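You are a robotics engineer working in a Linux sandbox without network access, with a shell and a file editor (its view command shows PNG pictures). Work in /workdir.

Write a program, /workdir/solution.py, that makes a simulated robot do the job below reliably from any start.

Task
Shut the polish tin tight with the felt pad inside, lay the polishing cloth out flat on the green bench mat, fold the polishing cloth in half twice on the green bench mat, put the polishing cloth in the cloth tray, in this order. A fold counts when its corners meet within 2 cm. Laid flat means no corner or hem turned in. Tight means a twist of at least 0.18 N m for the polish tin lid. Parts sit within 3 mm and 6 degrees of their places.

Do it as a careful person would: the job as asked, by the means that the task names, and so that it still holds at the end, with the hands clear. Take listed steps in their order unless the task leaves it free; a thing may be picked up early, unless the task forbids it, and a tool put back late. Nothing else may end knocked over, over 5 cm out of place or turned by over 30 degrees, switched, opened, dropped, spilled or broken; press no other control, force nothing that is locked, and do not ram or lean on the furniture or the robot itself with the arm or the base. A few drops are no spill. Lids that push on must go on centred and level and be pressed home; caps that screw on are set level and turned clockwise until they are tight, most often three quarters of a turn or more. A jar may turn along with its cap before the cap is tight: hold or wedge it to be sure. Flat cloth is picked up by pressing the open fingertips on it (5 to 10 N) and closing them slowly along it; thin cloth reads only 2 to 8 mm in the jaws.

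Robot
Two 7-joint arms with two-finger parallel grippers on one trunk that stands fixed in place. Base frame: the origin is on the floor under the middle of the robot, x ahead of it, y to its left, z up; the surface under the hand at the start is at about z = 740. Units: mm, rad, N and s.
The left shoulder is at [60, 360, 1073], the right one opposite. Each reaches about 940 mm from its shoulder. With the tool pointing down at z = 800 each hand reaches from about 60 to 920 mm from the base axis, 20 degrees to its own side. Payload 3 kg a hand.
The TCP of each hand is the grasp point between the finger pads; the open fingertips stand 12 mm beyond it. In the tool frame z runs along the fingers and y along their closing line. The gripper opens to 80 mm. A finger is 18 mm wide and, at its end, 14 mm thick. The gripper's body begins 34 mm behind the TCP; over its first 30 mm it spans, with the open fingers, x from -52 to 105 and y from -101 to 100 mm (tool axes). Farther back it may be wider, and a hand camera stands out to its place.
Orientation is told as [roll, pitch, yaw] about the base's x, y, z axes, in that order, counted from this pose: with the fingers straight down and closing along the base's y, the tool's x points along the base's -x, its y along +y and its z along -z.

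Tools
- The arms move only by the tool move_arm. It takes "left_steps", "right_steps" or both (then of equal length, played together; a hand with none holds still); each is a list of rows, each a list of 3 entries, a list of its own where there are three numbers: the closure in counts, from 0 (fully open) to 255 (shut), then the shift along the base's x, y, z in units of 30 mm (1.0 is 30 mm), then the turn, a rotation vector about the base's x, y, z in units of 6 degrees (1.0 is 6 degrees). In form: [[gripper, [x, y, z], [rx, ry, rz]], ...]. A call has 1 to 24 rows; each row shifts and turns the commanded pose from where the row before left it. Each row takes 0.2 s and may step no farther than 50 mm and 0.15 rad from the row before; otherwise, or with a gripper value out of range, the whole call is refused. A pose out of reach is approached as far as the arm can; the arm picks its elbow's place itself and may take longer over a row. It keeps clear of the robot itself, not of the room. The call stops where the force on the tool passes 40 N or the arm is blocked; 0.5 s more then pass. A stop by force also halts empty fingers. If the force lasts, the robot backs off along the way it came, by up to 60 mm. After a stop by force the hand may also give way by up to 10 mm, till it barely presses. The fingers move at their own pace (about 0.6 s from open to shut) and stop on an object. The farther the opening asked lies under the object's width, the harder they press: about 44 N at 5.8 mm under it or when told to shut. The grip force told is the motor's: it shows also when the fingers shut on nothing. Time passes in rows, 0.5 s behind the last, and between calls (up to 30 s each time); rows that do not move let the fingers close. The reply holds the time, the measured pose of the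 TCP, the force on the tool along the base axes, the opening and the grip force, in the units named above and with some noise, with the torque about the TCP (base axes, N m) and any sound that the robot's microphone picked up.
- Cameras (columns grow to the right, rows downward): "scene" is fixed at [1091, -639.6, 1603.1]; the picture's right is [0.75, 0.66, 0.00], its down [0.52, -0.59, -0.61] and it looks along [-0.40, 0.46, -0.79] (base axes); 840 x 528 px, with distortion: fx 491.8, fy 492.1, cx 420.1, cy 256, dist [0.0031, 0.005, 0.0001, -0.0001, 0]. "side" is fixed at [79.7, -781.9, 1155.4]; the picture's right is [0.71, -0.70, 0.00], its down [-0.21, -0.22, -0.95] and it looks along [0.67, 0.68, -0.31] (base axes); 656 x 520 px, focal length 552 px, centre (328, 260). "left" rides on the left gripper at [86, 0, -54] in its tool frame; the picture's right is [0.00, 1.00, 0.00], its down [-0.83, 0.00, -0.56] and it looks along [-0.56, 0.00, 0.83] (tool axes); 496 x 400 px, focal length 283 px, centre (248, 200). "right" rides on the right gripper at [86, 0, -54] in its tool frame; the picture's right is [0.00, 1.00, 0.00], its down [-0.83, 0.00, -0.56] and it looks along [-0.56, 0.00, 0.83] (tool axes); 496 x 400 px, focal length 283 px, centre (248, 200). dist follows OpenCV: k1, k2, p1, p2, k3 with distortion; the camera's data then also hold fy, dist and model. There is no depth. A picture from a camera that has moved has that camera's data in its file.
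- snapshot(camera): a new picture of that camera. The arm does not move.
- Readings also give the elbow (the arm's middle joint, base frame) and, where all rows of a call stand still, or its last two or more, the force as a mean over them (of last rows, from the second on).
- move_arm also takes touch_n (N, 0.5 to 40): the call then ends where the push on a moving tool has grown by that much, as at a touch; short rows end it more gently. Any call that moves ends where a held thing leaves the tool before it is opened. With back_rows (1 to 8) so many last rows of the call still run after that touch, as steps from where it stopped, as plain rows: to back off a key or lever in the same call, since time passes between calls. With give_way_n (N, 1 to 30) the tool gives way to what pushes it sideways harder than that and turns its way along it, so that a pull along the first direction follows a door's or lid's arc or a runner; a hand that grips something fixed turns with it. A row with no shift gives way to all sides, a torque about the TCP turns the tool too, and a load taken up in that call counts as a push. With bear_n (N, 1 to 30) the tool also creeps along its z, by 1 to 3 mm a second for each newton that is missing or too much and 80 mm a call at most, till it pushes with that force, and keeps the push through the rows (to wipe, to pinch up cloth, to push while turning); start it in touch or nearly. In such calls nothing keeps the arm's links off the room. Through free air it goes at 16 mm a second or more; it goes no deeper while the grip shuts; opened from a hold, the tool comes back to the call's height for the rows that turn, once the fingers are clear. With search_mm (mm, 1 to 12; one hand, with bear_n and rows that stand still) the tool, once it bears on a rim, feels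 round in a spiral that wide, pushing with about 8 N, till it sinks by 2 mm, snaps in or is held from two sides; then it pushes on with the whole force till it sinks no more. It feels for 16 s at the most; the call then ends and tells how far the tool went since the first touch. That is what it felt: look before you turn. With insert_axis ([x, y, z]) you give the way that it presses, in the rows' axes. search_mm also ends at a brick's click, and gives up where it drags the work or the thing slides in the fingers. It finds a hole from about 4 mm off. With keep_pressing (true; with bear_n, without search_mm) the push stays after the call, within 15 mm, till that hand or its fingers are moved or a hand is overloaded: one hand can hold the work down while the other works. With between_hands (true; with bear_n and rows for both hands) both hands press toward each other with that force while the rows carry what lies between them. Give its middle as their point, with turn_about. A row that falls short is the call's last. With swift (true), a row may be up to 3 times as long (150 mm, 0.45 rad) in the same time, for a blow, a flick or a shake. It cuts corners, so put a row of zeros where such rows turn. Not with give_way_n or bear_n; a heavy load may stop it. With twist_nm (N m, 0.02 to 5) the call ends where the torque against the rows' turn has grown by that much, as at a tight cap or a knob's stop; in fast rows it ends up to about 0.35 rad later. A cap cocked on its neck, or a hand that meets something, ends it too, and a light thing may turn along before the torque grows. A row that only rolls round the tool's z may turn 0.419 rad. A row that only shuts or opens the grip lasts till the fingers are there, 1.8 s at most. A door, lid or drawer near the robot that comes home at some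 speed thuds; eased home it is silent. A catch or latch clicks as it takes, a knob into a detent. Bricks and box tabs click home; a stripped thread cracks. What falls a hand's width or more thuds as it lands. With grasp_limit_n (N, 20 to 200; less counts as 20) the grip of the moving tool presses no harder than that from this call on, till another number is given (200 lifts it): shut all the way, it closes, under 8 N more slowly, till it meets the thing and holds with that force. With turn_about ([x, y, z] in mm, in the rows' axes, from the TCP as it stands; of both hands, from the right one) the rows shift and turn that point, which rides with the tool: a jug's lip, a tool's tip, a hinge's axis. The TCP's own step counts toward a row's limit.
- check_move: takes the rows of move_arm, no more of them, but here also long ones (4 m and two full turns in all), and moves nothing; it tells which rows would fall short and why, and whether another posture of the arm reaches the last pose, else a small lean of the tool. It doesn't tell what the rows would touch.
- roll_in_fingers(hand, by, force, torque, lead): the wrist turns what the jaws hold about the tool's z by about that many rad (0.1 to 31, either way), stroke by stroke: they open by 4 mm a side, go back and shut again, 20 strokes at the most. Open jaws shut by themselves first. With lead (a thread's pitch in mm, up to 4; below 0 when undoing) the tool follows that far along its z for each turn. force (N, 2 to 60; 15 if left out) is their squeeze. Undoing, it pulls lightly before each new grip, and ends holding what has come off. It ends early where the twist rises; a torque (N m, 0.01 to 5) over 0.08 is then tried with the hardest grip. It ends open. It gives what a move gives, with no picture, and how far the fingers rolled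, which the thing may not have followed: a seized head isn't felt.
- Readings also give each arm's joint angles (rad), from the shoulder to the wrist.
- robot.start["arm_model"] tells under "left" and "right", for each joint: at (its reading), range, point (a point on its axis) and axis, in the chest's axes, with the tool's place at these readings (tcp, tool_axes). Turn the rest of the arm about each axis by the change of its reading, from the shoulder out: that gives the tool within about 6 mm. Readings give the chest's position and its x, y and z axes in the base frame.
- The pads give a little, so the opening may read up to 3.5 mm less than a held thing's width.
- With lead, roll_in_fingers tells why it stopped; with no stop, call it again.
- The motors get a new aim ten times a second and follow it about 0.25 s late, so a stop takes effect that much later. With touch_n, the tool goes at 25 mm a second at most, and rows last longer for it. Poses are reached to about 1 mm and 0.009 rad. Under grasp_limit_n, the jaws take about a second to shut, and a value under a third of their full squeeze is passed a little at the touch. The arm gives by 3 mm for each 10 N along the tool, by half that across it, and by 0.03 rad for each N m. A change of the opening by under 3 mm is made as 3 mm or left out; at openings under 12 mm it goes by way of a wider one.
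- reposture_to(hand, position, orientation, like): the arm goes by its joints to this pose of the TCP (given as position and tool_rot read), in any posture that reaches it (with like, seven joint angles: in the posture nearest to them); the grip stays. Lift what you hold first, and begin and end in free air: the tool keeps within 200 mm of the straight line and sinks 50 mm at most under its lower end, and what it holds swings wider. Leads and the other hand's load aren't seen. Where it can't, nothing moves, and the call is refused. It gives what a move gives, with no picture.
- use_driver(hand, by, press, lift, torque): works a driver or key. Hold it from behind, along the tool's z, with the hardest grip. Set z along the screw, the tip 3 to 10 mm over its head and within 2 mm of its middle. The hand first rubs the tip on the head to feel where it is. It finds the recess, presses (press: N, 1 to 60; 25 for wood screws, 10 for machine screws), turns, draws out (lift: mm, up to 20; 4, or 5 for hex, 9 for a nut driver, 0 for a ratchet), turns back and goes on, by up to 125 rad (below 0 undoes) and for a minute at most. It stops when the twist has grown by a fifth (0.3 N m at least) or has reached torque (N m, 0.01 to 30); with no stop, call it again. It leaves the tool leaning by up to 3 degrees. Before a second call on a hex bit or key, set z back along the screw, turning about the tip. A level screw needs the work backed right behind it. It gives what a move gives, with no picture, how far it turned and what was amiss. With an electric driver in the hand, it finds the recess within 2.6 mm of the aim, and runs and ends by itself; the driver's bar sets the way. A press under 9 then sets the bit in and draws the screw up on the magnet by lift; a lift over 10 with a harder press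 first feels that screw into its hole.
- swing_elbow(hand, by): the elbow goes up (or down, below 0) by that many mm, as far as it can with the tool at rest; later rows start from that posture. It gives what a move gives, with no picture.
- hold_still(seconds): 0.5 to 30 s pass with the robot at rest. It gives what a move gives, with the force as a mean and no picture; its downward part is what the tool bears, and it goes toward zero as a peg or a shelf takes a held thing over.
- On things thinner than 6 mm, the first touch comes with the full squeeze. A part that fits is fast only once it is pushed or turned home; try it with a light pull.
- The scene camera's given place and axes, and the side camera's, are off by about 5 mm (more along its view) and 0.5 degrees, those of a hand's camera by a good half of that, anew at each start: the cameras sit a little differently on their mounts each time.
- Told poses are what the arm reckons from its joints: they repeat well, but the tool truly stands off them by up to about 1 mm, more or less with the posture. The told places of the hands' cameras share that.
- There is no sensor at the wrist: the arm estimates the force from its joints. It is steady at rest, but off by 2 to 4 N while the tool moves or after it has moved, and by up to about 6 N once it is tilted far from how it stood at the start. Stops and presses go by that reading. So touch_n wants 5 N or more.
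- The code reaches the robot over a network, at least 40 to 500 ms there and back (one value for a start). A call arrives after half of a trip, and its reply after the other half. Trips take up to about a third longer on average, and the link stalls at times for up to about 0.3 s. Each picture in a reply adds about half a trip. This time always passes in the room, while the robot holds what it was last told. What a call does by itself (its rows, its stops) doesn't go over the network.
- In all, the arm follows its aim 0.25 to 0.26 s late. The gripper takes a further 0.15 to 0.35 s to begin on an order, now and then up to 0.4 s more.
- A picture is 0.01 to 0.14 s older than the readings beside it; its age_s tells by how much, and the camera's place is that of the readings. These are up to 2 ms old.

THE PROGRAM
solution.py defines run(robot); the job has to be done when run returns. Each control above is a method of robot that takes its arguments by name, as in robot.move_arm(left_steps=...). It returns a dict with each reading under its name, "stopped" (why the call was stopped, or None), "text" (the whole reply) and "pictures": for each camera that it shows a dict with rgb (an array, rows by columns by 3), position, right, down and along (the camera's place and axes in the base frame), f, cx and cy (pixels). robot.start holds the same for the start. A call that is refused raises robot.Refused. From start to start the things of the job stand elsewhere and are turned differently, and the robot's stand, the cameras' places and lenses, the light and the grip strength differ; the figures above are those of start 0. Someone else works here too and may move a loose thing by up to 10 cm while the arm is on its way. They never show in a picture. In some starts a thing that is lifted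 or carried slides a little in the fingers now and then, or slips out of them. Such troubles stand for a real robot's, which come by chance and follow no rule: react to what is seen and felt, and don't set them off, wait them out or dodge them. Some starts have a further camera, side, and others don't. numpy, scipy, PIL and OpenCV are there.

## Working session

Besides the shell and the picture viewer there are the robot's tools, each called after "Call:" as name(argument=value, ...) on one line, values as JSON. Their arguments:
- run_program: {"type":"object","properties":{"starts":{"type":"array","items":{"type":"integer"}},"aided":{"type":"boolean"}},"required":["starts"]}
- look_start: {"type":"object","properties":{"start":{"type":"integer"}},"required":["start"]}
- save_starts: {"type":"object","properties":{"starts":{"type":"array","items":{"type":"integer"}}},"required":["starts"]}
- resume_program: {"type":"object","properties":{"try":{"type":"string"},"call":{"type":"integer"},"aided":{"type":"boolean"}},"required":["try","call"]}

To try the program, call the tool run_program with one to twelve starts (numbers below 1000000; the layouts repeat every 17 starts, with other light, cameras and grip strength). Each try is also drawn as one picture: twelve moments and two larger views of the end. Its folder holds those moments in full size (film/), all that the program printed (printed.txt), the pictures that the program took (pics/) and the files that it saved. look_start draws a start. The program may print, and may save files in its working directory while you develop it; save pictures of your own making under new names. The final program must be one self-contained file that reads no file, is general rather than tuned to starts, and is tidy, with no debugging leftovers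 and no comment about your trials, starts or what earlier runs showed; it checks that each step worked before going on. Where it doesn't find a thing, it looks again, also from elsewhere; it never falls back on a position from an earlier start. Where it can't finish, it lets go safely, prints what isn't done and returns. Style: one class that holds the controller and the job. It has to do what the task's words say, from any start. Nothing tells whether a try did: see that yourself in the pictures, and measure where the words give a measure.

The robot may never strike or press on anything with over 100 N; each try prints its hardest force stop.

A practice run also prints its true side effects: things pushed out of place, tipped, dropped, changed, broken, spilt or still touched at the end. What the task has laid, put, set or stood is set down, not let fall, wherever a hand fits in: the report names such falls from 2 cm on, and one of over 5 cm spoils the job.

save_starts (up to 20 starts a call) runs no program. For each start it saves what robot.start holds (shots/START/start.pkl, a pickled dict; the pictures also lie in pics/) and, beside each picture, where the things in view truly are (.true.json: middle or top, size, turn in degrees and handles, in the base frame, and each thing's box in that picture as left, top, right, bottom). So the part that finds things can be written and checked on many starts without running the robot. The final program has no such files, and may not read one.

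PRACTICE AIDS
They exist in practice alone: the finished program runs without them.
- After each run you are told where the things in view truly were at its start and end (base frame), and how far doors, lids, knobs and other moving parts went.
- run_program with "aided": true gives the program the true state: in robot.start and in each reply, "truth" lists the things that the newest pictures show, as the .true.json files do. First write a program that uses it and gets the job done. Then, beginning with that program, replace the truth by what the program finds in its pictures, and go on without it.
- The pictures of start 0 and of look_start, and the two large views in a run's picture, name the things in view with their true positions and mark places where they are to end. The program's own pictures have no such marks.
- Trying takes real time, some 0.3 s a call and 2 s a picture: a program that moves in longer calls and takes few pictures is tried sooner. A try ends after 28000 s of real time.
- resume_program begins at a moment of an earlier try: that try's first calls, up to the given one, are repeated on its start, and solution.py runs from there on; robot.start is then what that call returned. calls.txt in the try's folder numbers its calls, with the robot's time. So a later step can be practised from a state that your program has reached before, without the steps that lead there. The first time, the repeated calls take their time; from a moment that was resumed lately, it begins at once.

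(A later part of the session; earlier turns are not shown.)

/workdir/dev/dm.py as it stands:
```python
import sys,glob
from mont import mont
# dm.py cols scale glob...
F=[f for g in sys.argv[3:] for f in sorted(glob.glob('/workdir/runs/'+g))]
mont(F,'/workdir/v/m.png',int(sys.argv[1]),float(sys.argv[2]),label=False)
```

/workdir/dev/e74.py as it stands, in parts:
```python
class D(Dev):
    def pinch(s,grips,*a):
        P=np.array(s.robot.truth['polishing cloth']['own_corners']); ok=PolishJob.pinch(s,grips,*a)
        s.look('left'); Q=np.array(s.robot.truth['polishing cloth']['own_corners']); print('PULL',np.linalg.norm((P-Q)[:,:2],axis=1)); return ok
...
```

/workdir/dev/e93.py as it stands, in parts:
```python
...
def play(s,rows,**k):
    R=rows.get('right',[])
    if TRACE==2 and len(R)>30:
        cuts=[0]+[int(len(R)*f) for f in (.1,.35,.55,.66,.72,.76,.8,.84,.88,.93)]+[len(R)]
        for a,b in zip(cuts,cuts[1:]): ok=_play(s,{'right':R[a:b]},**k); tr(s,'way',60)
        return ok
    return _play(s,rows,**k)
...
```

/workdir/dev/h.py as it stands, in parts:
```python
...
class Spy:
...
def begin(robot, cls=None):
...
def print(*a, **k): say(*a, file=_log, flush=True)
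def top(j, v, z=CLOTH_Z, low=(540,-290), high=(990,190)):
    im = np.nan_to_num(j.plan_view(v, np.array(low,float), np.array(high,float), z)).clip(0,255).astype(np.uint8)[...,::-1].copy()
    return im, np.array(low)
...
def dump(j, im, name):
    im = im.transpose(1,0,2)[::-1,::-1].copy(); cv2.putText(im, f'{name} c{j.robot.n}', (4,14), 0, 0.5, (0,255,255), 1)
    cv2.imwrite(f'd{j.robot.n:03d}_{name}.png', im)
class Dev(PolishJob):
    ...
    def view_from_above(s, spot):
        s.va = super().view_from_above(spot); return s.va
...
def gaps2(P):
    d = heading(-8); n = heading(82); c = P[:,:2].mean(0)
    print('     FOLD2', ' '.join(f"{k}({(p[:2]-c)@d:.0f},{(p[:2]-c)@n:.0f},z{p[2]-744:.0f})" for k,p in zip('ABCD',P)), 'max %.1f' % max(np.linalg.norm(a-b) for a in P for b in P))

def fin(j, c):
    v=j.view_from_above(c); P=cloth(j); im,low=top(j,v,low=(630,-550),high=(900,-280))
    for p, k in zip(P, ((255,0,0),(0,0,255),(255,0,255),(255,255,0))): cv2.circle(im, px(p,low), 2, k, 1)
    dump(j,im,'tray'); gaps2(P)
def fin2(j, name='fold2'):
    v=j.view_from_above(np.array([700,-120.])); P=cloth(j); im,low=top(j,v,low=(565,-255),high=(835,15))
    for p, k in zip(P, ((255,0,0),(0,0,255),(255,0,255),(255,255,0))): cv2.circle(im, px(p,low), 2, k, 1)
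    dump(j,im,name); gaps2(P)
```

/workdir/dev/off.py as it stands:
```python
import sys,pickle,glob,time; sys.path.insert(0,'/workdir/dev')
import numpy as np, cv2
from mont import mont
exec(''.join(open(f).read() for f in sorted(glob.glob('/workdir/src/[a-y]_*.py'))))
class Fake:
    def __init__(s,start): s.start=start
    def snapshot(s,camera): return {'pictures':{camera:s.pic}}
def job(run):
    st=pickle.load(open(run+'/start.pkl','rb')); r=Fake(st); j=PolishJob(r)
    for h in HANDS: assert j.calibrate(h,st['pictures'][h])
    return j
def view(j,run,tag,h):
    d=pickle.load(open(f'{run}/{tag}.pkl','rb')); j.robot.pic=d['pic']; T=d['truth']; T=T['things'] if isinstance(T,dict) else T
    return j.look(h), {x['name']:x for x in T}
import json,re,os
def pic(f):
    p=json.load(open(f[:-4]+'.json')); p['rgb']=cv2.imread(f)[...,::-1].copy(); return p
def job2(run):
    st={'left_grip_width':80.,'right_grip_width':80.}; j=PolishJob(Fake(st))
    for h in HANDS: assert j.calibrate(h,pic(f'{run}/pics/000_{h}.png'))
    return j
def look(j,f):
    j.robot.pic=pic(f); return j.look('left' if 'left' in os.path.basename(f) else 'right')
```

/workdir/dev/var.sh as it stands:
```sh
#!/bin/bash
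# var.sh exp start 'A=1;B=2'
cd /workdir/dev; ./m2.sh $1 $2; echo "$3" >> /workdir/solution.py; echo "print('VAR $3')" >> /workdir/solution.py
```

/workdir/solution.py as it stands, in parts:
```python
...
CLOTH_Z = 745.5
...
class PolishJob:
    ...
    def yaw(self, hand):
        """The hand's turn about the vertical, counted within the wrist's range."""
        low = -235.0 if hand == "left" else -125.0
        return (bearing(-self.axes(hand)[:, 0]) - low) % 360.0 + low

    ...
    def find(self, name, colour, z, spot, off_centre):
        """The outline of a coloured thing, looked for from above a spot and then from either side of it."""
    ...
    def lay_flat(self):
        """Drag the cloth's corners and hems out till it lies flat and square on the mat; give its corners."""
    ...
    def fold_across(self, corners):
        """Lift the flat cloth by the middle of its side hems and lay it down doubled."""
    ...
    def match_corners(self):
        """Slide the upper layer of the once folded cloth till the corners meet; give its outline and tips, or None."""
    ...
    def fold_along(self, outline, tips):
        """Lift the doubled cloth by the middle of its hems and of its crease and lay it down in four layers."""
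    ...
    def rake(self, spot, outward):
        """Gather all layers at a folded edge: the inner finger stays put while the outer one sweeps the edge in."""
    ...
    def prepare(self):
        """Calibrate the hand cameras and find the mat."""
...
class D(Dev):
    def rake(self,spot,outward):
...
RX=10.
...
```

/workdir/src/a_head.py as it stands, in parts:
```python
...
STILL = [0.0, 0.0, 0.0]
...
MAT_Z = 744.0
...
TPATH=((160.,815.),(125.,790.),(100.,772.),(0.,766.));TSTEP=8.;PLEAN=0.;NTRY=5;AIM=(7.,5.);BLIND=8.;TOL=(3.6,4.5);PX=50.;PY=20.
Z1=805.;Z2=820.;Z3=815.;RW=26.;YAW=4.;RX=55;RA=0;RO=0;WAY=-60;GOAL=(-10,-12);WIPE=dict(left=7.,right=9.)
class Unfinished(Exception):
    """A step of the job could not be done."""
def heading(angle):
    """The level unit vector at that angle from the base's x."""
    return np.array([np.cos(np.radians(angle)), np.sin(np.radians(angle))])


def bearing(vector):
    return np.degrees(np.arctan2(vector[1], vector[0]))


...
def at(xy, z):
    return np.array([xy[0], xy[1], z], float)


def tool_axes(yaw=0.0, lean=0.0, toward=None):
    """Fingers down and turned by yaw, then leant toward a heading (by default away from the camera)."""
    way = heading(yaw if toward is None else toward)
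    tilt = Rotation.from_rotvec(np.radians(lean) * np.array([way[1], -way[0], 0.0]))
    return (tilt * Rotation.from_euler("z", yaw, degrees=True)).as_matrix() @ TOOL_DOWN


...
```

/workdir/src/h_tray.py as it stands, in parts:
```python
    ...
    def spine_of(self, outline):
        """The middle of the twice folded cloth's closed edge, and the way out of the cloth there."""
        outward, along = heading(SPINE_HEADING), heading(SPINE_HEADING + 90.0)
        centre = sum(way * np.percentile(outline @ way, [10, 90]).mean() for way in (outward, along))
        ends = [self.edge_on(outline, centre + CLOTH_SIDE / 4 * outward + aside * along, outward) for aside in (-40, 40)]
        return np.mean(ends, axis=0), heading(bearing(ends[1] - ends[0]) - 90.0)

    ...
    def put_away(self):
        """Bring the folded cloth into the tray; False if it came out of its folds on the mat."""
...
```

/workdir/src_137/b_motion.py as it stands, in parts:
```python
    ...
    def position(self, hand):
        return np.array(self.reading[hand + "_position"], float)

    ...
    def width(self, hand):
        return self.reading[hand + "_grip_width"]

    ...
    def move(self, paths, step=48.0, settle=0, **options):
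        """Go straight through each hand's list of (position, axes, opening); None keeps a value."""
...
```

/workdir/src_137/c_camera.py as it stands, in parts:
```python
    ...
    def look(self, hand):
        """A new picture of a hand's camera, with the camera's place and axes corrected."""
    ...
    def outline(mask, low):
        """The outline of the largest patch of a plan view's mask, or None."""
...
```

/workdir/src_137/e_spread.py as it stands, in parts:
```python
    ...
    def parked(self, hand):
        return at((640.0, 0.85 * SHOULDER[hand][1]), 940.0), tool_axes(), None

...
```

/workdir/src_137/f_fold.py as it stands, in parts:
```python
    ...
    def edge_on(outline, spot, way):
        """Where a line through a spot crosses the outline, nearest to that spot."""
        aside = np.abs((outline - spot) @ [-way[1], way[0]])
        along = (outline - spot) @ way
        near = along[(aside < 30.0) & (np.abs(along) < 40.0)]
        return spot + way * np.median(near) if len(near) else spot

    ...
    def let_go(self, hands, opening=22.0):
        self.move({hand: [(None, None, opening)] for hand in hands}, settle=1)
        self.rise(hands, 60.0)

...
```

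```bash
cd /workdir/dev; for e in 45 46 48 49 50 59 60 61 64 68 69 85 86 87 88 90; do echo "== e$e"; cut -c1-230 e$e.py | head -9; done | cut -c1-200 | head -150; sed -n '/class Dev/,$p' h.py | cut -c1-220 | head -80; cat m2.sh
```

```text
== e45
def run(robot):
    j = begin(robot); mid=np.array([765,-50.])
    v=j.view_from_above(mid); o=j.patch([v],'yellow',CLOTH_Z); cloth(j)
    m=j.patch([v],'green',MAT_Z); print('mat',m.min(0),m.max(0))
    L,R=o[o[:,1].argmax()],o[o[:,1].argmin()]; print(L,R)
    a,b=j.inside(o,L,10),j.inside(o,R,10); print(a,b)
    j.drag({'left':(a,np.array([a[0],155.])),'right':(b,np.array([b[0],-243.]))})
    j.move({'left':[j.parked('left')],'right':[(np.array([770,-200,980.]),tool_axes(60),OPEN)]},settle=1)
    v2=j.look('right')
== e46
def run(robot):
    j = begin(robot, Dev)
    m=j.patch([j.view_from_above(np.array([765,-50.]))],'green',MAT_Z); j.mat=np.array([m.min(0),m.max(0)],float)
    j.lay_flat()
== e48
def run(robot):
    j = begin(robot, Dev); j.mat=np.array([[555,-270],[977,172.]])
    o=j.patch([j.view_from_above(np.array([765,-50.]))],'yellow',CLOTH_Z); cloth(j)
    c=np.array([j.corner(o,o.mean(0)+d*170) for d in DIAGONALS])
    F=j.fold_across(c); d=heading(-SKEW); survey(j,'fold1',d)
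    H=F-d*172
    j.move({'right':[j.parked('right')],'left':[(at(H+d*10,860),tool_axes(-SKEW,10),OPEN)]}); shot(j,'left','hem')
    j.move({'left':[(at(H+d*6,810),tool_axes(-SKEW,22),OPEN)]}); shot(j,'left','hem')
== e49
class D2(Dev):
    def lay_over(s, crease, angle, way, half, left_lean=0.0):
        shot(s,'side','up'); cloth(s,'up')
        for back, z in LAY_PATH:
            s.carry([s.pair(crease - way * back, z, angle, half, left_lean)], step=20.0)
            shot(s,'side','lay'); cloth(s,f'{back} {z}'); print('      ',[(s.position(h),s.width(h)) for h in HANDS])
        shot(s,'scene','lay')
        s.move({hand: [(None, None, 22.0)] for hand in HANDS}, settle=1); shot(s,'side','open'); cloth(s,'open')
        s.rise(HANDS, 60.0); shot(s,'side','open')
== e50
MARGIN=0.0
class D2(Dev):
    def pinch(s, grips, opening):
        s.move({hand: [(at(spot, 790.0), axes, opening)] for hand, (spot, axes) in grips.items()})
        s.move({hand: [(at(spot, 765.0), axes, opening)] for hand, (spot, axes) in grips.items()})
        print({h:g[0] for h,g in grips.items()})
        rows = [(opening, STILL, STILL)] * 6 + [(0.0, STILL, STILL)]
        s.play({hand: rows for hand in grips}, bear_n=8.0, insert_axis=[0, 0, -1], grasp_limit_n=200)
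        print([(s.position(h),s.reading[h+'_tool_rot'],s.reading[h+'_moment'],s.width(h)) for h in HANDS])
== e59
def run(robot):
    j = begin(robot, Dev); j.mat=np.array([[552,-267],[979,168.]])
    d=heading(-8); n=heading(82)
    j.view_from_above(np.array([765,-50.]))
    im,low=top(j,j.va); 
    for p in ([775,-170],[785,-70]): cv2.circle(im,px(p,low),3,(0,0,255),1)
    dump(j,im,'before')
    s=np.array([775,-170.]); j.drag({'right':(s,s-n*22)}); survey(j,'a'); gaps2(cloth(j))
    s=np.array([780,-75.]); j.drag({'right':(s,s+d*14)}); survey(j,'b'); gaps2(cloth(j))
== e60
class D2(Dev):
    def pinch(s, grips, opening):
        def w(t): print(t, *[(h[0], s.position(h)[2], np.round(s.axes(h).T@s.reading[h+'_force'],1).tolist(), np.round(s.axes(h).T@s.reading[h+'_moment'],2).tolist(), 'roll %.3f'%s.axes(h)[2,1], s.wid
        s.move({hand: [(at(spot, 790.0), axes, opening)] for hand, (spot, axes) in grips.items()})
        s.move({hand: [(at(spot, 765.0), axes, opening)] for hand, (spot, axes) in grips.items()},settle=3); w('air')
        s.play({h:[(opening, STILL, STILL)] * 8 for h in grips}, bear_n=FORCE, insert_axis=[0, 0, -1], keep_pressing=True); w('press')
        s.play({h:[(opening, STILL, STILL)] * 4 for h in grips}); w('still')
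        for o in (40,32,24,16,0):
            s.play({h:[(o, STILL, STILL)] for h in grips}); w(o)
== e61
def run(robot):
    j = begin(robot, Dev)
    o=j.patch([j.view_from_above(np.array([765,-50.]))],'green',MAT_Z); j.mat=np.array([o.min(0),o.max(0)],float)
    c=j.lay_flat(); F=j.fold_across(c)
    j.fold_along(*j.match_corners()); survey(j,'fold2'); gaps2(cloth(j))
== e64
class D2(Dev):
    def pinch(s, grips):
        for z in (790.0, 765.0):
            s.move({hand: [(at(spot, z), axes, opening)] for hand, (spot, axes, opening) in grips.items()})
        s.robot.loud = True; shot(s,'right','a')
        s.play({hand: [(opening, STILL, STILL)] * 6 for hand, (_, _, opening) in grips.items()}, bear_n=8.0, insert_axis=[0, 0, -1], grasp_limit_n=200); shot(s,'right','b')
        s.play({hand: [(opening, STILL, STILL)] * 3 + [(0.0, STILL, STILL)] for hand, (_, _, opening) in grips.items()}, bear_n=8.0, insert_axis=[0, 0, -1], grasp_limit_n=200); shot(s,'right','c')
        s.play({hand: [(0.0, [0, 0, 1.5], STILL)] * 2 + [(0.0, STILL, STILL)] * 4 for hand in grips}); s.robot.loud = False
        raise SystemExit
== e68
def fin(j, c):
    v=j.view_from_above(c); P=cloth(j); im,low=top(j,v,low=(630,-550),high=(900,-280))
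    for p, k in zip(P, ((255,0,0),(0,0,255),(255,0,255),(255,255,0))): cv2.circle(im, px(p,low), 2, k, 1)
    dump(j,im,'tray'); gaps2(P)
def run(robot):
    j = begin(robot, Dev); j.mat=np.array([[552,-267],[979,168.]]); gaps2(cloth(j))
    fin(j, j.put_away(heading(262)))
== e69
def fin(j, c):
    v=j.view_from_above(c); P=cloth(j); im,low=top(j,v,low=(630,-550),high=(900,-280))
    for p, k in zip(P, ((255,0,0),(0,0,255),(255,0,255),(255,255,0))): cv2.circle(im, px(p,low), 2, k, 1)
    dump(j,im,'tray'); gaps2(P)
def hand(j,name,h='right'):
    im=j.look(h)['rgb'].clip(0,255).astype(np.uint8)[...,::-1]; cv2.imwrite(f'd{j.robot.n:03d}_{name}.png', im[100:400,98:398]); gaps2(cloth(j))
class D(Dev):
    def move(s, paths, *a, **k):
        if len(paths.get('right',[]))==6:
== e85
def T(j): return np.array(j.robot.truth['polishing cloth']['own_corners'])
class D(Dev):
    def rake(s,*a):
        P=T(s); ok=super().rake(*a); s.look('right'); print('PULL',((T(s)-P)[:,:2]@a[1])); gaps2(T(s)); return ok
    def draw_into_tray(s,o,t):
        super().draw_into_tray(o,t); fin(s,t.mean(0))
def run(robot):
    j = begin(robot, D); j.mat=np.array([[552,-267],[979,168.]]); fin2(j); print(j.put_away())
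== e86
def T(j): return np.array(j.robot.truth['polishing cloth']['own_corners'])
def hand(j,name,h):
    im=j.look(h)['rgb'].clip(0,255).astype(np.uint8)[...,::-1]; cv2.imwrite(f'd{j.robot.n:03d}_{name}{h[0]}.png', cv2.resize(im[100:400,48:448],None,fx=.9,fy=.9,interpolation=cv2.INTER_AREA))
def scene(j,name):
    p=j.robot.snapshot(camera='scene')['pictures']['scene']; pos=j.position('right')+[-50,70,-10]; s=np.array([p['right'],p['down'],p['along']])@(pos-p['position']); u,v=(np.array([p['cx'],p['cy']])+p
    cv2.imwrite(f'd{j.robot.n:03d}_{name}.png',cv2.resize(p['rgb'][max(v-54,0):v+54,u-72:u+72,::-1],(360,270),interpolation=cv2.INTER_CUBIC))
class D(Dev):
    trace=False
    def rake(s,*a):
== e87
class D(Dev):
    def top_corner(s,*a):
        r=super().top_corner(*a); gaps2(np.array(s.robot.truth['polishing cloth']['own_corners'])); return r
def run(robot):
    j = begin(robot, D); j.mat=np.array([[552,-267],[979,168.]])
    tr=j.position('right')[1]<-200; c=np.array([765,-415.] if tr else [700,-120.])
    f=(lambda: fin(j,c)) if tr else (lambda: fin2(j))
    f(); o=j.patch([j.va],'yellow',CLOTH_Z+3); print(j.even_top_layer(o)); f()
== e88
def T(j): return np.array(j.robot.truth['polishing cloth']['own_corners'])
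def tr(j,name):
    p=j.robot.snapshot(camera='scene')['pictures']['scene']; pos=j.position('right')+[-40,70,0]; pos[2]=770; s=np.array([p['right'],p['down'],p['along']])@(pos-p['position']); u,v=(np.array([p['cx'],p
    cv2.imwrite(f'd{j.robot.n:03d}_{name}.png',cv2.resize(p['rgb'][max(v-57,0):v+57,u-76:u+76,::-1],(320,240),interpolation=cv2.INTER_CUBIC)); P=T(j); print(np.round(j.position('right')),P[2],end='');
class D(Dev):
    def rake(s,*a):
        ok=super().rake(*a); tr(s,'raked'); s.tracing=True; return ok
    tracing=False
    def play(s,rows,**k):
== e90
def T(j): return np.array(j.robot.truth['polishing cloth']['own_corners'])
TRACE=1; RX=0.; HP=((185.,950.),(175.,915.),(140.,885.),(95.,848.),(50.,808.),(20.,780.),(0.,766.)); TILT=0.
def tr(j,name):
    if not TRACE: return
    cam='side' if 'side' in SIDE else 'scene'
    p=j.robot.snapshot(camera=cam)['pictures'][cam]; pos=j.position('right')+[0,40,0]; pos[2]=(pos[2]+744)/2; s=np.array([p['right'],p['down'],p['along']])@(pos-p['position']); u,v=(np.array([p['cx'],
    cv2.imwrite(f'd{j.robot.n:03d}_{name}.png',cv2.resize(p['rgb'][max(v-90,0):v+90,u-120:u+120,::-1],(320,240),interpolation=cv2.INTER_CUBIC)); P=T(j); print(np.round(j.position('right')),P[2],end=''
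SIDE='side'
class D(Dev):
class Dev(PolishJob):
    def look(s, h):
        s.v = super().look(h); return s.v
    def view_from_above(s, spot):
        s.va = super().view_from_above(spot); return s.va
    def spreading_strokes(s, o, places, slack):
        st = super().spreading_strokes(o, places, slack); P = cloth(s, 'spread'); c = np.array([q if (q := s.corner(o, p)) is not None else [0,0] for p in places])
        print('     cover %.3f' % (cv2.contourArea(o)/CLOTH_SIDE**2), 'seen-true', (c-P[:,:2]).ravel() if P is not None else c.ravel(), {h[0]: np.r_[a,b-a] for h,(a,b) in st.items()})
        im, low = top(s, s.va)
        for p in c: cv2.circle(im, px(p,low), 3, (255,0,0), 1)
        for p in places: cv2.circle(im, px(p,low), 2, (255,255,255), -1)
        for a,b in st.values(): cv2.arrowedLine(im, px(a,low), px(b,low), (0,0,255), 2)
        dump(s, im, 'spread'); return st
    def pinch(s, grips, *a):
        ok = super().pinch(grips, *a); print('  pinch', ok, [(h, s.width(h)) for h in grips]); return ok
    def lay_over(s, crease, angle, *a):
        P = np.array(s.robot.snapshot(camera='left') and s.robot.truth['polishing cloth']['own_corners']) if s.robot.truth else np.zeros((4,3))
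        L = s.position('left'); d = unit((s.position('right') - L)[:2]); n = np.array([-d[1], d[0]])
        print(f'  [{s.robot.n}] HANG', ' '.join(f"{k}({(p[:2]-L[:2])@d:.0f},{(p[:2]-L[:2])@n:.0f},z{p[2]-744:.0f})" for k,p in zip('ABCD',P)))
        return super().lay_over(crease, angle, *a)
    def folded_corners(s, way):
        o, t = super().folded_corners(way); P = cloth(s, 'folded'); print('     tips', t.ravel())
        if P is not None and np.linalg.norm(P[0]-P[1]) > 150: gaps(P, way)
        im, low = top(s, s.va); dump(s, im, 'folded'); return o, t
def gaps(P, d):
    n = np.array([-d[1], d[0]]); f = lambda a, b: np.array([(P[a,:2]-P[b,:2])@d, (P[a,:2]-P[b,:2])@n])
    print('     T-B', f(0,3), f(1,2))
def survey(j, name, d=None):
    v = j.view_from_above(np.array([765,-50.])); P = cloth(j, name); im, low = top(j, v)
    if P is not None:
        for p, c in zip(P, ((255,0,0),(0,0,255),(255,0,255),(255,255,0))): cv2.circle(im, px(p,low), 2, c, 1)
        if d is not None: gaps(P, d)
    dump(j, im, name); return v
def shot(j, cam, name):
    p = j.robot.snapshot(camera=cam)['pictures'][cam]; im = p['rgb'][...,::-1]
    if cam == 'side': im = im[200:470,130:490]
    if cam == 'scene': im = im[110:420,300:660]
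    cv2.imwrite(f'd{j.robot.n:03d}_{name}.png', cv2.resize(im, None, fx=480/im.shape[1], fy=480/im.shape[1], interpolation=cv2.INTER_AREA))
def gaps2(P):
    d = heading(-8); n = heading(82); c = P[:,:2].mean(0)
    print('     FOLD2', ' '.join(f"{k}({(p[:2]-c)@d:.0f},{(p[:2]-c)@n:.0f},z{p[2]-744:.0f})" for k,p in zip('ABCD',P)), 'max %.1f' % max(np.linalg.norm(a-b) for a in P for b in P))

def fin(j, c):
    v=j.view_from_above(c); P=cloth(j); im,low=top(j,v,low=(630,-550),high=(900,-280))
    for p, k in zip(P, ((255,0,0),(0,0,255),(255,0,255),(255,255,0))): cv2.circle(im, px(p,low), 2, k, 1)
    dump(j,im,'tray'); gaps2(P)
def fin2(j, name='fold2'):
    v=j.view_from_above(np.array([700,-120.])); P=cloth(j); im,low=top(j,v,low=(565,-255),high=(835,15))
    for p, k in zip(P, ((255,0,0),(0,0,255),(255,0,255),(255,255,0))): cv2.circle(im, px(p,low), 2, k, 1)
    dump(j,im,name); gaps2(P)
#!/bin/bash
# m2.sh exp.py [start whose calibration a resumed run uses]
cd /workdir/dev
cat /workdir/src/[a-y]_*.py h.py > /workdir/solution.py
python - "$2" >> /workdir/solution.py <<'P'
import sys,glob
from off import *
s=sys.argv[1] or '0'
for r in sorted(glob.glob(f'/workdir/runs/*_start{s}')):
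    if os.path.exists(r+'/pics/000_left.png') and os.path.exists(r+'/pics/000_right.png'):
        j=job2(r); print('CAL =',{h:(j.mount[h].tolist(),j.white[h].tolist()) for h in HANDS}); break
P
cat $1 >> /workdir/solution.py
```

```bash
cd /workdir/dev; cat > e95.py <<'E'
def T(j): return np.array(j.robot.truth['polishing cloth']['own_corners'])
S=18.;OW=70.;PF=8.;YAW=0.;WAY=-53.;GOAL=(-10,-8);DIAG=45.
def hand(j,name,h='right'):
    im=j.look(h)['rgb'].clip(0,255).astype(np.uint8)[...,::-1]; cv2.imwrite(f'd{j.robot.n:03d}_{name}.png', cv2.resize(im[130:400,113:383],(270,270))); gaps2(T(j))
class D(Dev):
    def draw_into_tray(self, outline, tray):
        spine, outward = self.spine_of(outline); al=heading(bearing(outward)+90.); centre=spine-85*outward
        d=heading(bearing(outward)+DIAG); n=np.array([-d[1],d[0]])
        depth=(outline@d).max()-outline@d
        band=outline[np.abs(depth-(S+9))<1.5]; lo,hi=(band@n).min(),(band@n).max(); print('width at back of fingers',hi-lo)
        spot=d*((outline@d).max()-S)+n*(lo+hi)/2
        axes=tool_axes(bearing(d))
        self.move({"left": [self.parked("left")], "right": [(at(spot, 830.0), axes, OW)]})
        self.move({"right": [(at(spot, MAT_Z + 20.0), axes, OW)]}, step=25.0); hand(self,'a')
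        self.play({"right": [(OW, STILL, STILL)] * 6 + [(o,STILL,STILL) for o in (*np.arange(OW-6,11,-6.),0.)] + [(0.0, STILL, STILL)]}, bear_n=PF, insert_axis=[0, 0, -1], grasp_limit_n=200)
        self.play({"right": [(0.0, [0, 0, 2.0], STILL)] * 2 + [(0.0, STILL, STILL)] * 3}); print('raked',self.width('right'),self.position('right')); hand(self,'b')
        if self.width('right')>1.2:
            start, way = self.position("right"), heading(WAY); rel=np.array([(start[:2]-centre)@al,-(start[:2]-centre)@outward]); print('rel',rel)
            goal = tray.mean(0) + GOAL + rel
            path = [(start + at(5.0 * d, 30.0), None, None), (at(start[:2] + 40.0 * d, Z1), None, None)]
            self.move({"right": path}, step=TSTEP); self.look('left'); gaps2(T(self))
            path = [(at(goal - back * way, z), tool_axes(WAY+YAW), None) for back, z in TPATH]
            self.move({"right": path}, step=TSTEP)
        self.let_go(["right"], 22.0); fin(self,tray.mean(0)); raise Unfinished('end')
def run(robot):
    j = begin(robot, D); j.mat=np.array([[552,-267],[979,168.]]); fin2(j)
    try: j.put_away()
    except Unfinished: pass
E
cat lastn.sh; ./var.sh e95.py 103 'S=18.'
```

```text
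#!/bin/bash
# lastn.sh N cols scale : logs and montage of the N newest runs
R=$(ls /workdir/runs | tail -$1); G=""
for r in $R; do echo "== $r"; grep -v "${X:-]  TRUE\|fold2 TRUE}" /workdir/runs/$r/log.txt | sed 's/array//g; s/np.float64//g' | cut -c1-${W:-170}; grep -A14 Traceback /workdir/runs/$r/printed.txt | tail -4; G="$G $r/d*${P:-}.png"; done
cd /workdir/dev; set -f; [ -n "$2" ] && python dm.py $2 $3 $G; true
```

Call:
resume_program(try="145_start103", call=203, aided=true)

```text
start 103: the program ran to its end; ended at 402 s after 20 calls; force stops 1, the hardest at 40 N; side effects: none; picture: runs/162_start103/film.png
truly, at the start (base frame, mm): polish tin middle [687.0, 235.0, 760.0], turned -112.0 degrees; felt pad middle [807.0, 321.0, 746.0], turned -122.0 degrees; polish tin lid middle [805.0, 237.0, 746.0], turned -76.0 degrees; polishing cloth middle [765.0, -29.0, 759.0], its own corners [[660.0, 30.0, 745.0], [696.0, -147.0, 745.0], [853.0, -96.0, 745.0], [822.0, 88.0, 745.0]], 33% lying open; green bench mat top [765.0, -50.0, 744.0], turned -90.0 degrees; cloth tray top [765.0, -415.0, 744.0], turned -90.0 degrees; cloth tray middle [765.0, -415.0, 755.0], turned -90.0 degrees
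truly, at the end (base frame, mm): polish tin middle [702.0, 229.0, 760.0], turned 174.0 degrees; polish tin lid middle [702.0, 229.0, 776.0], turned -158.0 degrees; polishing cloth middle [781.0, -414.0, 750.0], its own corners [[724.0, -320.0, 750.0], [731.0, -309.0, 746.0], [741.0, -309.0, 747.0], [739.0, -307.0, 748.0]], 25% lying open; green bench mat top [765.0, -50.0, 744.0], turned -90.0 degrees; cloth tray top [765.0, -415.0, 744.0], turned -90.0 degrees; cloth tray middle [765.0, -415.0, 755.0], turned -90.0 degrees
```

```bash
cd /workdir/dev; ./var.sh e95.py 98 'S=18.'
```

```text
(no output)
```

Call:
resume_program(try="145_start98", call=215, aided=true)

```text
start 98: the program ran to its end; ended at 429 s after 20 calls; force stops 1, the hardest at 40 N; side effects: none; picture: runs/163_start98/film.png
truly, at the start (base frame, mm): polish tin middle [729.0, 239.0, 760.0], turned -95.0 degrees; felt pad middle [846.0, 340.0, 746.0], turned -59.0 degrees; polish tin lid middle [824.0, 233.0, 746.0], turned -81.0 degrees; polishing cloth middle [765.0, -29.0, 759.0], its own corners [[660.0, 30.0, 745.0], [696.0, -147.0, 745.0], [853.0, -96.0, 745.0], [822.0, 88.0, 745.0]], 33% lying open; green bench mat top [765.0, -50.0, 744.0], turned -90.0 degrees; cloth tray top [765.0, -415.0, 744.0], turned -90.0 degrees; cloth tray middle [765.0, -415.0, 755.0], turned -90.0 degrees
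truly, at the end (base frame, mm): polish tin middle [752.0, 236.0, 760.0], turned -109.0 degrees; polish tin lid middle [752.0, 236.0, 776.0], turned -100.0 degrees; polishing cloth middle [788.0, -442.0, 751.0], its own corners [[730.0, -337.0, 750.0], [731.0, -345.0, 746.0], [745.0, -342.0, 747.0], [743.0, -339.0, 748.0]], 25% lying open; green bench mat top [765.0, -50.0, 744.0], turned -90.0 degrees; cloth tray top [765.0, -415.0, 744.0], turned -90.0 degrees; cloth tray middle [765.0, -415.0, 755.0], turned -90.0 degrees
```

```bash
cd /workdir; X='FOLD2|raked|rel|width at|stop=' dev/lastn.sh 2 4 1
```

```text
== 162_start103
VAR S=18.
  [2 t=367.8]  TRUE (620,-33,6) (621,-42,2) (629,-39,2) (630,-34,4) open 0.26 top 777.0
     FOLD2 A(-6,3,z6) B(-3,-6,z2) C(4,-1,z2) D(5,4,z4) max 12.2
  rect [174.1 174.3] 0.99
width at back of fingers 75.74286867776618
     FOLD2 A(-5,3,z6) B(-3,-5,z2) C(4,-1,z2) D(4,4,z4) max 12.2
  [10] stop=stopped in row 8 (right hand): the force on the tool passed  ('r', [759.3, -194.3, 756.1], [-1.6, 1.2, 3.6], 57.7) stops so far: 1, the hardest at 40 N
raked 3.5 [ 759.6 -195.1  759.9]
     FOLD2 A(-6,-7,z6) B(-3,-1,z2) C(5,3,z3) D(4,5,z4) max 15.7
rel [ 71.5 -66.7]
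     FOLD2 A(-6,-8,z6) B(-3,-1,z2) C(5,3,z3) D(4,5,z4) max 17.1
  [20 t=401.8]  TRUE (724,-320,6) (731,-309,2) (741,-309,3) (739,-307,4) open 0.25 top 779.0
     FOLD2 A(-8,-10,z6) B(-3,2,z2) C(7,3,z3) D(5,5,z4) max 20.5
== 163_start98
VAR S=18.
  [2 t=396.3]  TRUE (613,-41,6) (615,-54,1) (624,-45,3) (623,-41,4) open 0.26 top 778.0
     FOLD2 A(-6,3,z6) B(-2,-9,z1) C(5,1,z3) D(4,5,z4) max 15.6
  rect [175.1 175.5] 1.0
width at back of fingers 74.96636705342064
     FOLD2 A(-6,3,z6) B(-2,-9,z1) C(5,1,z3) D(4,5,z4) max 15.6
  [10] stop=stopped in row 8 (right hand): the force on the tool passed  ('r', [761.4, -198.2, 756.5], [1.1, 1.0, 2.0], 58.0) stops so far: 1, the hardest at 40 N
raked 4.1 [ 762.1 -197.7  760.8]
     FOLD2 A(-7,2,z6) B(-3,-8,z2) C(6,2,z2) D(4,4,z4) max 13.7
rel [ 74.8 -65.2]
     FOLD2 A(-6,2,z6) B(-4,-7,z1) C(6,2,z3) D(5,3,z4) max 13.8
  [20 t=429.0]  TRUE (730,-337,6) (731,-345,2) (745,-342,3) (743,-339,4) open 0.25 top 786.0
     FOLD2 A(-8,3,z6) B(-6,-5,z2) C(8,-0,z3) D(5,3,z4) max 16.1
```

View /workdir/v/m.png

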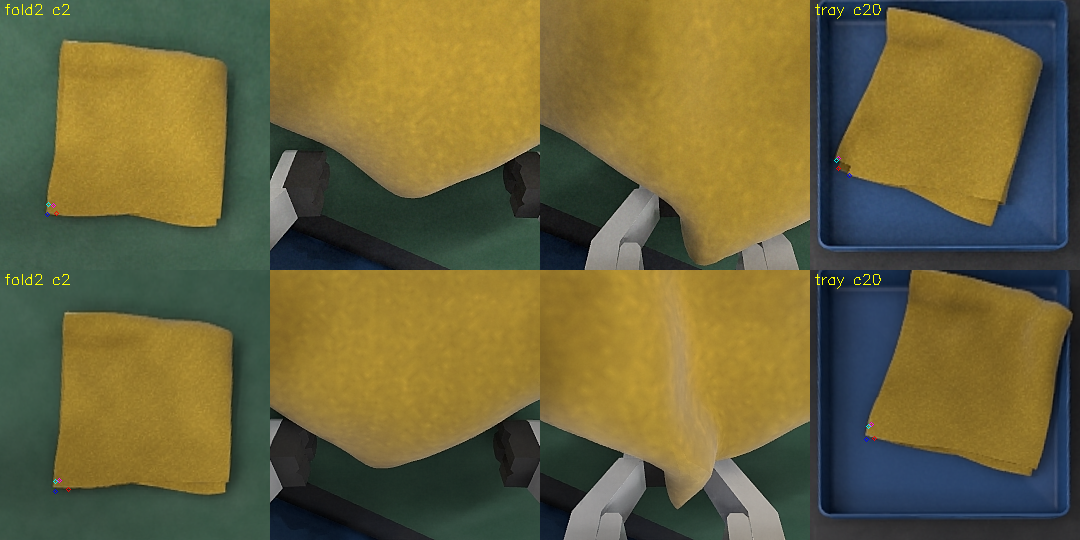

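```bash
cd /workdir/dev; grep -h -A12 "def put_away\|def rake" ../src_midlift/*.py | cut -c1-150 | head -40; cat > e96.py <<'E'
def T(j): return np.array(j.robot.truth['polishing cloth']['own_corners'])
S=4.;OW=46.;PF=14.;YAW=0.;WAY=-68.;GOAL=(-8,-8);RX=35.;LN=0.
def hand(j,name,h='right'):
    im=j.look(h)['rgb'].clip(0,255).astype(np.uint8)[...,::-1]; cv2.imwrite(f'd{j.robot.n:03d}_{name}.png', cv2.resize(im[130:400,113:383],(270,270))); gaps2(T(j))
class D(Dev):
    def draw_into_tray(self, outline, tray):
        spine, outward = self.spine_of(outline); al=heading(bearing(outward)+90.); centre=spine-85*outward
        spot=self.edge_on(outline,spine+RX*al,outward)-S*outward
        axes=tool_axes(bearing(outward),LN)
        self.move({"left": [self.parked("left")], "right": [(at(spot, 830.0), axes, OW)]})
        ok=self.pinch({'right':(spot,axes,PF)},OW); hand(self,'b')
        if ok:
            start, way = self.position("right"), heading(WAY); rel=np.array([(start[:2]-centre)@al,-(start[:2]-centre)@outward]); print('rel',rel)
            goal = tray.mean(0) + GOAL + rel
            path = [(start + at(5.0 * outward, 30.0), None, None), (at(start[:2] + 40.0 * outward, Z1), None, None)]
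            self.move({"right": path}, step=TSTEP); hand(self,'c')
            path = [(at(goal - back * way, z), tool_axes(-90+YAW), None) for back, z in TPATH]
            self.move({"right": path}, step=TSTEP)
        self.let_go(["right"], 22.0); fin(self,tray.mean(0)); raise Unfinished('end')
def run(robot):
    j = begin(robot, D); j.mat=np.array([[552,-267],[979,168.]]); fin2(j)
    try: j.put_away()
    except Unfinished: pass
E
./var.sh e96.py 103 'S=4.'
```

```text
    def rake(self, spot, outward):
        """Gather all layers at a folded edge: the inner finger stays put while the outer one sweeps the edge in."""
        axes = tool_axes(bearing(outward) + 90.0, 5.0, bearing(-outward))
        place = spot - (RW / 2 - 6.0) * outward - FINGERTIP * axes[:2, 2]
        self.move({"left": [self.parked("left")], "right": [(at(place, 830.0), axes, RW)]})
        self.move({"right": [(at(place, MAT_Z + 22.0), axes, RW)]}, step=25.0)
        sweep = [(RW * share, at(-RW / 8 * outward, 0.0), STILL) for share in (0.75, 0.5, 0.25, 0.0)]
        self.play({"right": [(RW, STILL, STILL)] * 7 + sweep + [(0.0, STILL, STILL)]},
                  bear_n=8.0, insert_axis=[0, 0, -1], grasp_limit_n=200)
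        self.play({"right": [(0.0, [0, 0, 2.0], STILL)] * 2 + [(0.0, STILL, STILL)] * 3})
        print("  raked", self.width("right"), self.position("right"))
        return 1.2 < self.width("right") < 16.0

--
    def put_away(self):
        """Bring the folded cloth into the tray; False if it came out of its folds on the mat."""
        spot = self.mat[0] + [CLOTH_SIDE / 2, CLOTH_SIDE / 2]
        beside = np.array([self.mat[:, 0].mean(), self.mat[0, 1] - 150.0])
        for _ in range(5):
            rim = self.find("cloth tray", "blue", TRAY_RIM_Z, beside, 50.0)
            tray = np.array([rim.min(0), rim.max(0)], float)
            outline = self.find("cloth", "yellow", CLOTH_Z + 3.0, spot, 80.0)
            folded = self.is_rectangle(outline, CLOTH_SIDE / 2, CLOTH_SIDE / 2)
            if np.all((outline > tray[0]) & (outline < tray[1])):
                if folded:
                    return True
                raise Unfinished("the cloth has come out of its folds in the tray")
```

Call:
resume_program(try="145_start103", call=203, aided=true)

```text
start 103: the program ran to its end; ended at 409 s after 22 calls; force stops 0; side effects: none; picture: runs/164_start103/film.png
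truly, at the start (base frame, mm): polish tin middle [687.0, 235.0, 760.0], turned -112.0 degrees; felt pad middle [807.0, 321.0, 746.0], turned -122.0 degrees; polish tin lid middle [805.0, 237.0, 746.0], turned -76.0 degrees; polishing cloth middle [765.0, -29.0, 759.0], its own corners [[660.0, 30.0, 745.0], [696.0, -147.0, 745.0], [853.0, -96.0, 745.0], [822.0, 88.0, 745.0]], 33% lying open; green bench mat top [765.0, -50.0, 744.0], turned -90.0 degrees; cloth tray top [765.0, -415.0, 744.0], turned -90.0 degrees; cloth tray middle [765.0, -415.0, 755.0], turned -90.0 degrees
truly, at the end (base frame, mm): polish tin middle [702.0, 229.0, 760.0], turned 174.0 degrees; polish tin lid middle [702.0, 229.0, 776.0], turned -158.0 degrees; polishing cloth middle [772.0, -419.0, 753.0], its own corners [[704.0, -346.0, 751.0], [694.0, -328.0, 746.0], [707.0, -324.0, 747.0], [718.0, -326.0, 749.0]], 25% lying open; green bench mat top [765.0, -50.0, 744.0], turned -90.0 degrees; cloth tray top [765.0, -415.0, 744.0], turned -90.0 degrees; cloth tray middle [765.0, -415.0, 755.0], turned -90.0 degrees
```

```bash
cd /workdir/dev; ./var.sh e96.py 98 'S=4.'
```

```text
(no output)
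```

Call:
resume_program(try="145_start98", call=215, aided=true)

```text
start 98: the program ran to its end; ended at 438 s after 22 calls; force stops 0; side effects: none; picture: runs/165_start98/film.png
truly, at the start (base frame, mm): polish tin middle [729.0, 239.0, 760.0], turned -95.0 degrees; felt pad middle [846.0, 340.0, 746.0], turned -59.0 degrees; polish tin lid middle [824.0, 233.0, 746.0], turned -81.0 degrees; polishing cloth middle [765.0, -29.0, 759.0], its own corners [[660.0, 30.0, 745.0], [696.0, -147.0, 745.0], [853.0, -96.0, 745.0], [822.0, 88.0, 745.0]], 33% lying open; green bench mat top [765.0, -50.0, 744.0], turned -90.0 degrees; cloth tray top [765.0, -415.0, 744.0], turned -90.0 degrees; cloth tray middle [765.0, -415.0, 755.0], turned -90.0 degrees
truly, at the end (base frame, mm): polish tin middle [752.0, 236.0, 760.0], turned -109.0 degrees; polish tin lid middle [752.0, 236.0, 776.0], turned -100.0 degrees; polishing cloth middle [779.0, -422.0, 751.0], its own corners [[707.0, -342.0, 751.0], [705.0, -334.0, 746.0], [715.0, -328.0, 746.0], [718.0, -329.0, 748.0]], 26% lying open; green bench mat top [765.0, -50.0, 744.0], turned -90.0 degrees; cloth tray top [765.0, -415.0, 744.0], turned -90.0 degrees; cloth tray middle [765.0, -415.0, 755.0], turned -90.0 degrees
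```

```bash
cd /workdir/dev; ./var.sh e96.py 102 'S=4.'
```

```text
(no output)
```

Call:
resume_program(try="145_start102", call=176, aided=true)

```text
start 102: the program ran to its end; ended at 375 s after 22 calls; force stops 0; side effects: none; picture: runs/166_start102/film.png
truly, at the start (base frame, mm): polish tin middle [674.0, 251.0, 760.0], turned -78.0 degrees; felt pad middle [795.0, 379.0, 746.0], turned -65.0 degrees; polish tin lid middle [816.0, 240.0, 746.0], turned -101.0 degrees; polishing cloth middle [765.0, -29.0, 759.0], its own corners [[660.0, 30.0, 745.0], [696.0, -147.0, 745.0], [853.0, -96.0, 745.0], [822.0, 88.0, 745.0]], 33% lying open; green bench mat top [765.0, -50.0, 744.0], turned -90.0 degrees; cloth tray top [765.0, -415.0, 744.0], turned -90.0 degrees; cloth tray middle [765.0, -415.0, 755.0], turned -90.0 degrees
truly, at the end (base frame, mm): polish tin middle [681.0, 244.0, 760.0], turned -93.0 degrees; polish tin lid middle [681.0, 244.0, 776.0], turned -122.0 degrees; polishing cloth middle [775.0, -420.0, 749.0], its own corners [[687.0, -349.0, 750.0], [706.0, -329.0, 746.0], [715.0, -325.0, 747.0], [711.0, -324.0, 748.0]], 27% lying open; green bench mat top [765.0, -50.0, 744.0], turned -90.0 degrees; cloth tray top [765.0, -415.0, 744.0], turned -90.0 degrees; cloth tray middle [765.0, -415.0, 755.0], turned -90.0 degrees
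```

```bash
cd /workdir; X='TRUE\|lack\|rect' dev/lastn.sh 3 4 1
```

```text
== 164_start103
VAR S=4.
     FOLD2 A(-6,3,z6) B(-3,-6,z2) C(4,-1,z2) D(5,4,z4) max 12.2
  pinched [6.2]
  pinch True [('right', 6.2)]
     FOLD2 A(-4,-8,z7) B(-4,-0,z2) C(2,4,z3) D(7,5,z5) max 17.8
rel [ 36.1 -79.3]
     FOLD2 A(-4,-16,z7) B(-6,2,z2) C(1,6,z3) D(8,7,z5) max 25.9
     FOLD2 A(0,-15,z7) B(-12,1,z2) C(0,7,z3) D(11,7,z5) max 24.5
== 165_start98
VAR S=4.
     FOLD2 A(-6,3,z6) B(-2,-9,z1) C(5,1,z3) D(4,5,z4) max 15.6
  pinched [2.8]
  pinch True [('right', 2.8)]
     FOLD2 A(-2,-6,z7) B(-6,-4,z1) C(2,5,z2) D(6,5,z4) max 15.1
rel [ 35.  -79.7]
     FOLD2 A(-1,-7,z7) B(-8,-3,z2) C(2,5,z2) D(6,5,z4) max 16.3
     FOLD2 A(-3,-9,z7) B(-6,-2,z2) C(3,6,z2) D(6,5,z4) max 17.3
== 166_start102
VAR S=4.
     FOLD2 A(-11,-1,z6) B(3,-4,z1) C(7,2,z2) D(1,2,z4) max 18.4
  pinched [2.4]
  pinch True [('right', 2.4)]
     FOLD2 A(-10,-15,z6) B(3,1,z1) C(7,7,z2) D(1,6,z4) max 27.9
rel [ 35.9 -81.1]
     FOLD2 A(-12,-16,z6) B(2,2,z1) C(7,7,z2) D(2,6,z4) max 30.0
     FOLD2 A(-15,-20,z6) B(1,3,z2) C(9,8,z3) D(5,9,z4) max 37.0
```

View /workdir/v/m.png

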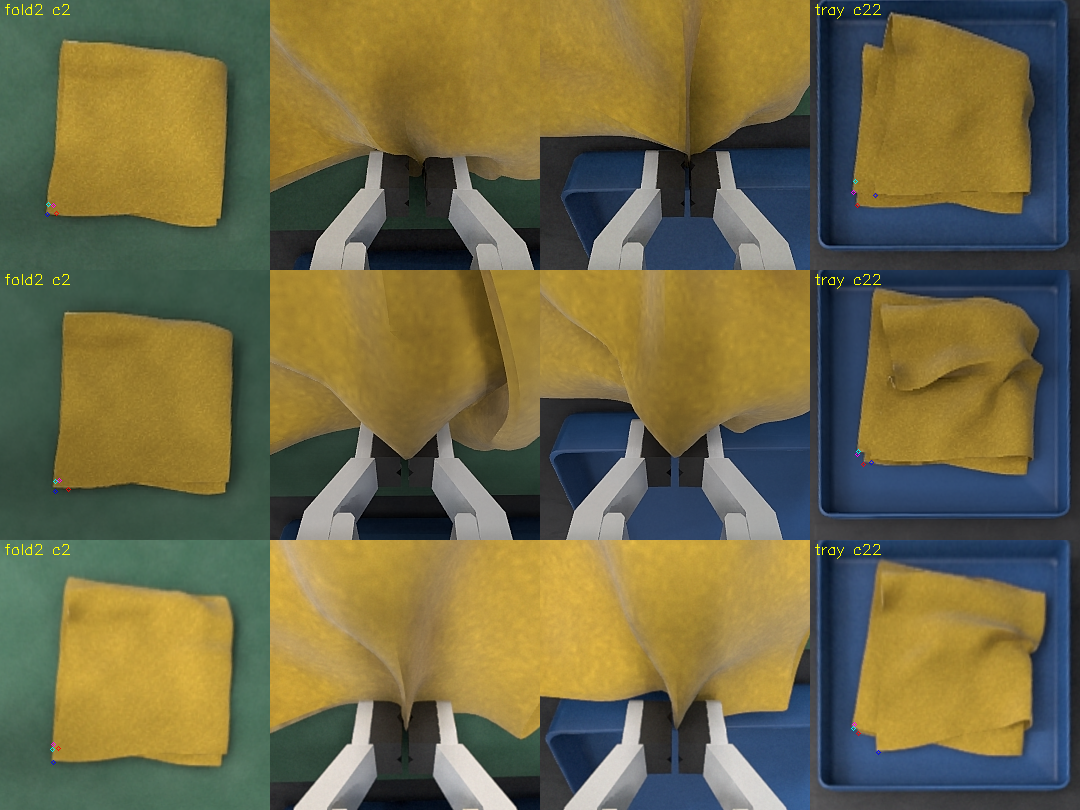

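```bash
cd /workdir/dev; cat > e97.py <<'E'
def T(j): return np.array(j.robot.truth['polishing cloth']['own_corners'])
def rel(j,tag,out):
    P=T(j)[:,:2]; al=heading(bearing(out)+90); Q=(P-P[2])@np.array([al,-out]).T
    print('REL',tag,' '.join('%.1f'%v for v in Q[[0,1,3]].ravel()),'max %.1f'%max(np.linalg.norm(a-b) for a in P for b in P),'ang %.0f'%bearing(out))
class D(Dev):
    def lay_over(s,crease,angle,way,*a):
        if len(a)>2: crease=crease+[-10,100]
        return super().lay_over(crease,angle,way,*a)
    def trial(s,v,k,last):
        global RW
        outline=s.find("cloth","yellow",CLOTH_Z+3,T(s)[:,:2].mean(0)+[70,-90],80.)
        spine,outward=s.spine_of(outline); al=heading(bearing(outward)+90.); centre=spine-85*outward; rel(s,f'{v} {k} before',outward)
        im,low=top(s,s.va,low=tuple((centre-135).astype(int)),high=tuple((centre-135).astype(int)+270)); dump(s,im,f'b{k}{v}')
        d=heading(bearing(outward)+45); n=np.array([-d[1],d[0]]); depth=(outline@d).max()-outline@d
        band=outline[np.abs(depth-18)<1.5]; tip=d*(outline@d).max()+n*((band@n).min()+(band@n).max())/2
        for RW in (35.,43.):
            if v=='edge': ok=s.rake(s.edge_on(outline,spine+66*al,outward),outward); pull=heading(bearing(outward)+25)
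            if v=='diag': ok=s.rake(tip,d); pull=d
            if v=='strad':
                ax=tool_axes(bearing(d)); s.move({"left":[s.parked("left")],"right":[(at(tip-12*d,830.),ax,58.)]}); ok=s.pinch({'right':(tip-12*d,ax,8.)},58.); pull=d
            if ok: break
            s.let_go(['right'])
        s.look('left'); rel(s,f'{v} {k} held w{s.width("right"):.1f}',outward)
        p=s.position('right'); yaw=s.yaw('right'); up=tool_axes(yaw)
        s.move({'right':[(p+at(5*pull,30.),up,None),(at(p[:2]+35*pull,Z1),None,None)]},step=8.); s.look('left'); rel(s,f'{v} {k} pulled',outward)
        if not last: s.move({'right':[(at(p[:2]+62*pull,770.),None,None),(at(p[:2]+66*pull,764.),None,None)]},step=8.)
        else:
            r=np.array([(p[:2]-centre)@al,-(p[:2]-centre)@outward]); goal=np.array([765,-415.])+(-8,-4)+r; turn=270-bearing(outward)%360
            s.move({'right':[(at(goal-b*heading(-60),z),tool_axes(yaw+turn+4),None) for b,z in TPATH if (goal-b*heading(-60))[1]<s.position('right')[1]]},step=8.)
        s.let_go(['right'],20.); s.view_from_above(T(s)[:,:2].mean(0)+[70,-90]); rel(s,f'{v} {k} after',outward)
        if last: fin(s,np.array([765,-415.]))
def run(robot):
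    j=D(Spy(robot)); j.prepare()
    o=j.fold_across(j.lay_flat()) and j.match_corners()
    if not (o and j.fold_along(*o)): print('nofold'); return
    h=int(abs(j.position('right')[0]*10)+j.robot.n); V=['edge','diag','strad']
    j.view_from_above(np.array([700,-20.]))
    for k in range(3): j.trial(V[(h+k*(1+h//3%2))%3],k,k==2)
E
sed -n '/class Spy/,/^class Dev/p' h.py | cut -c1-200 | head -40; ./var.sh e97.py 103 'X=1'; python -c "import ast;ast.parse(open('/workdir/solution.py').read())"
```

```text
class Spy:
    def __init__(s, robot):
        s._r = robot; s.start = robot.start; s.Refused = robot.Refused; s.n = 0; s.truth = {}; s.take(robot.start); s.t = 0; s.loud = False
    def take(s, rep):
        T = rep.get('truth')
        if T:
            T = T['things'] if isinstance(T, dict) else T
            for x in T: s.truth[x['name']] = x
    def __getattr__(s, name):
        f = getattr(s._r, name)
        def call(**kw):
            rep = f(**kw); s.n += 1; s.take(rep); s.t = rep.get('time', s.t)
            extra = [l for l in rep['text'].split('\n') if not l.startswith(('left_','right_','time','chest','left joints','right joints','stopped in'))]
            if name == 'move_arm' and (rep['stopped'] or 'out of reach' in rep['text'] or s.loud):
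                print(f"  [{s.n}] stop={str(rep['stopped'])[:60]}", *[(h[0], rep[h+'_position'], rep[h+'_force'], rep[h+'_grip_width']) for h in HANDS if h+'_steps' in kw], ' | '.join(extra)[:200].rep
            return rep
        return call
def cloth(j, tag=''):
    c = j.robot.truth.get('polishing cloth')
    if not c: return
    P = np.array(c['own_corners'])
    print(f"  [{j.robot.n} t={j.robot.t}] {tag} TRUE", ' '.join(f"({p[0]:.0f},{p[1]:.0f},{p[2]-744:.0f})" for p in P), 'open', c['lies_open'], 'top', c['top_z'])
    return P
def keep(name, obj): pickle.dump(obj, open(name + '.pkl', 'wb'))
def begin(robot, cls=None):
    j = (cls or PolishJob)(Spy(robot))
    if robot.start.get('time', 0) < 0.5 and 'pictures' in robot.start and all(h in robot.start['pictures'] for h in HANDS):
        for h in HANDS: j.calibrate(h, robot.start['pictures'][h])
    else:
        for h in HANDS:
            if j.reading[h + '_finger_force'] > 5: j.opening[h] = 0.0
        for h, (m, w) in CAL.items(): j.mount[h], j.white[h] = np.array(m), np.array(w)
    return j
_log = open('log.txt', 'w'); say = print
def print(*a, **k): say(*a, file=_log, flush=True)
def top(j, v, z=CLOTH_Z, low=(540,-290), high=(990,190)):
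    im = np.nan_to_num(j.plan_view(v, np.array(low,float), np.array(high,float), z)).clip(0,255).astype(np.uint8)[...,::-1].copy()
    return im, np.array(low)
def px(p, low): return tuple(np.round(np.array(p[:2])-low).astype(int).tolist())
def dump(j, im, name):
```

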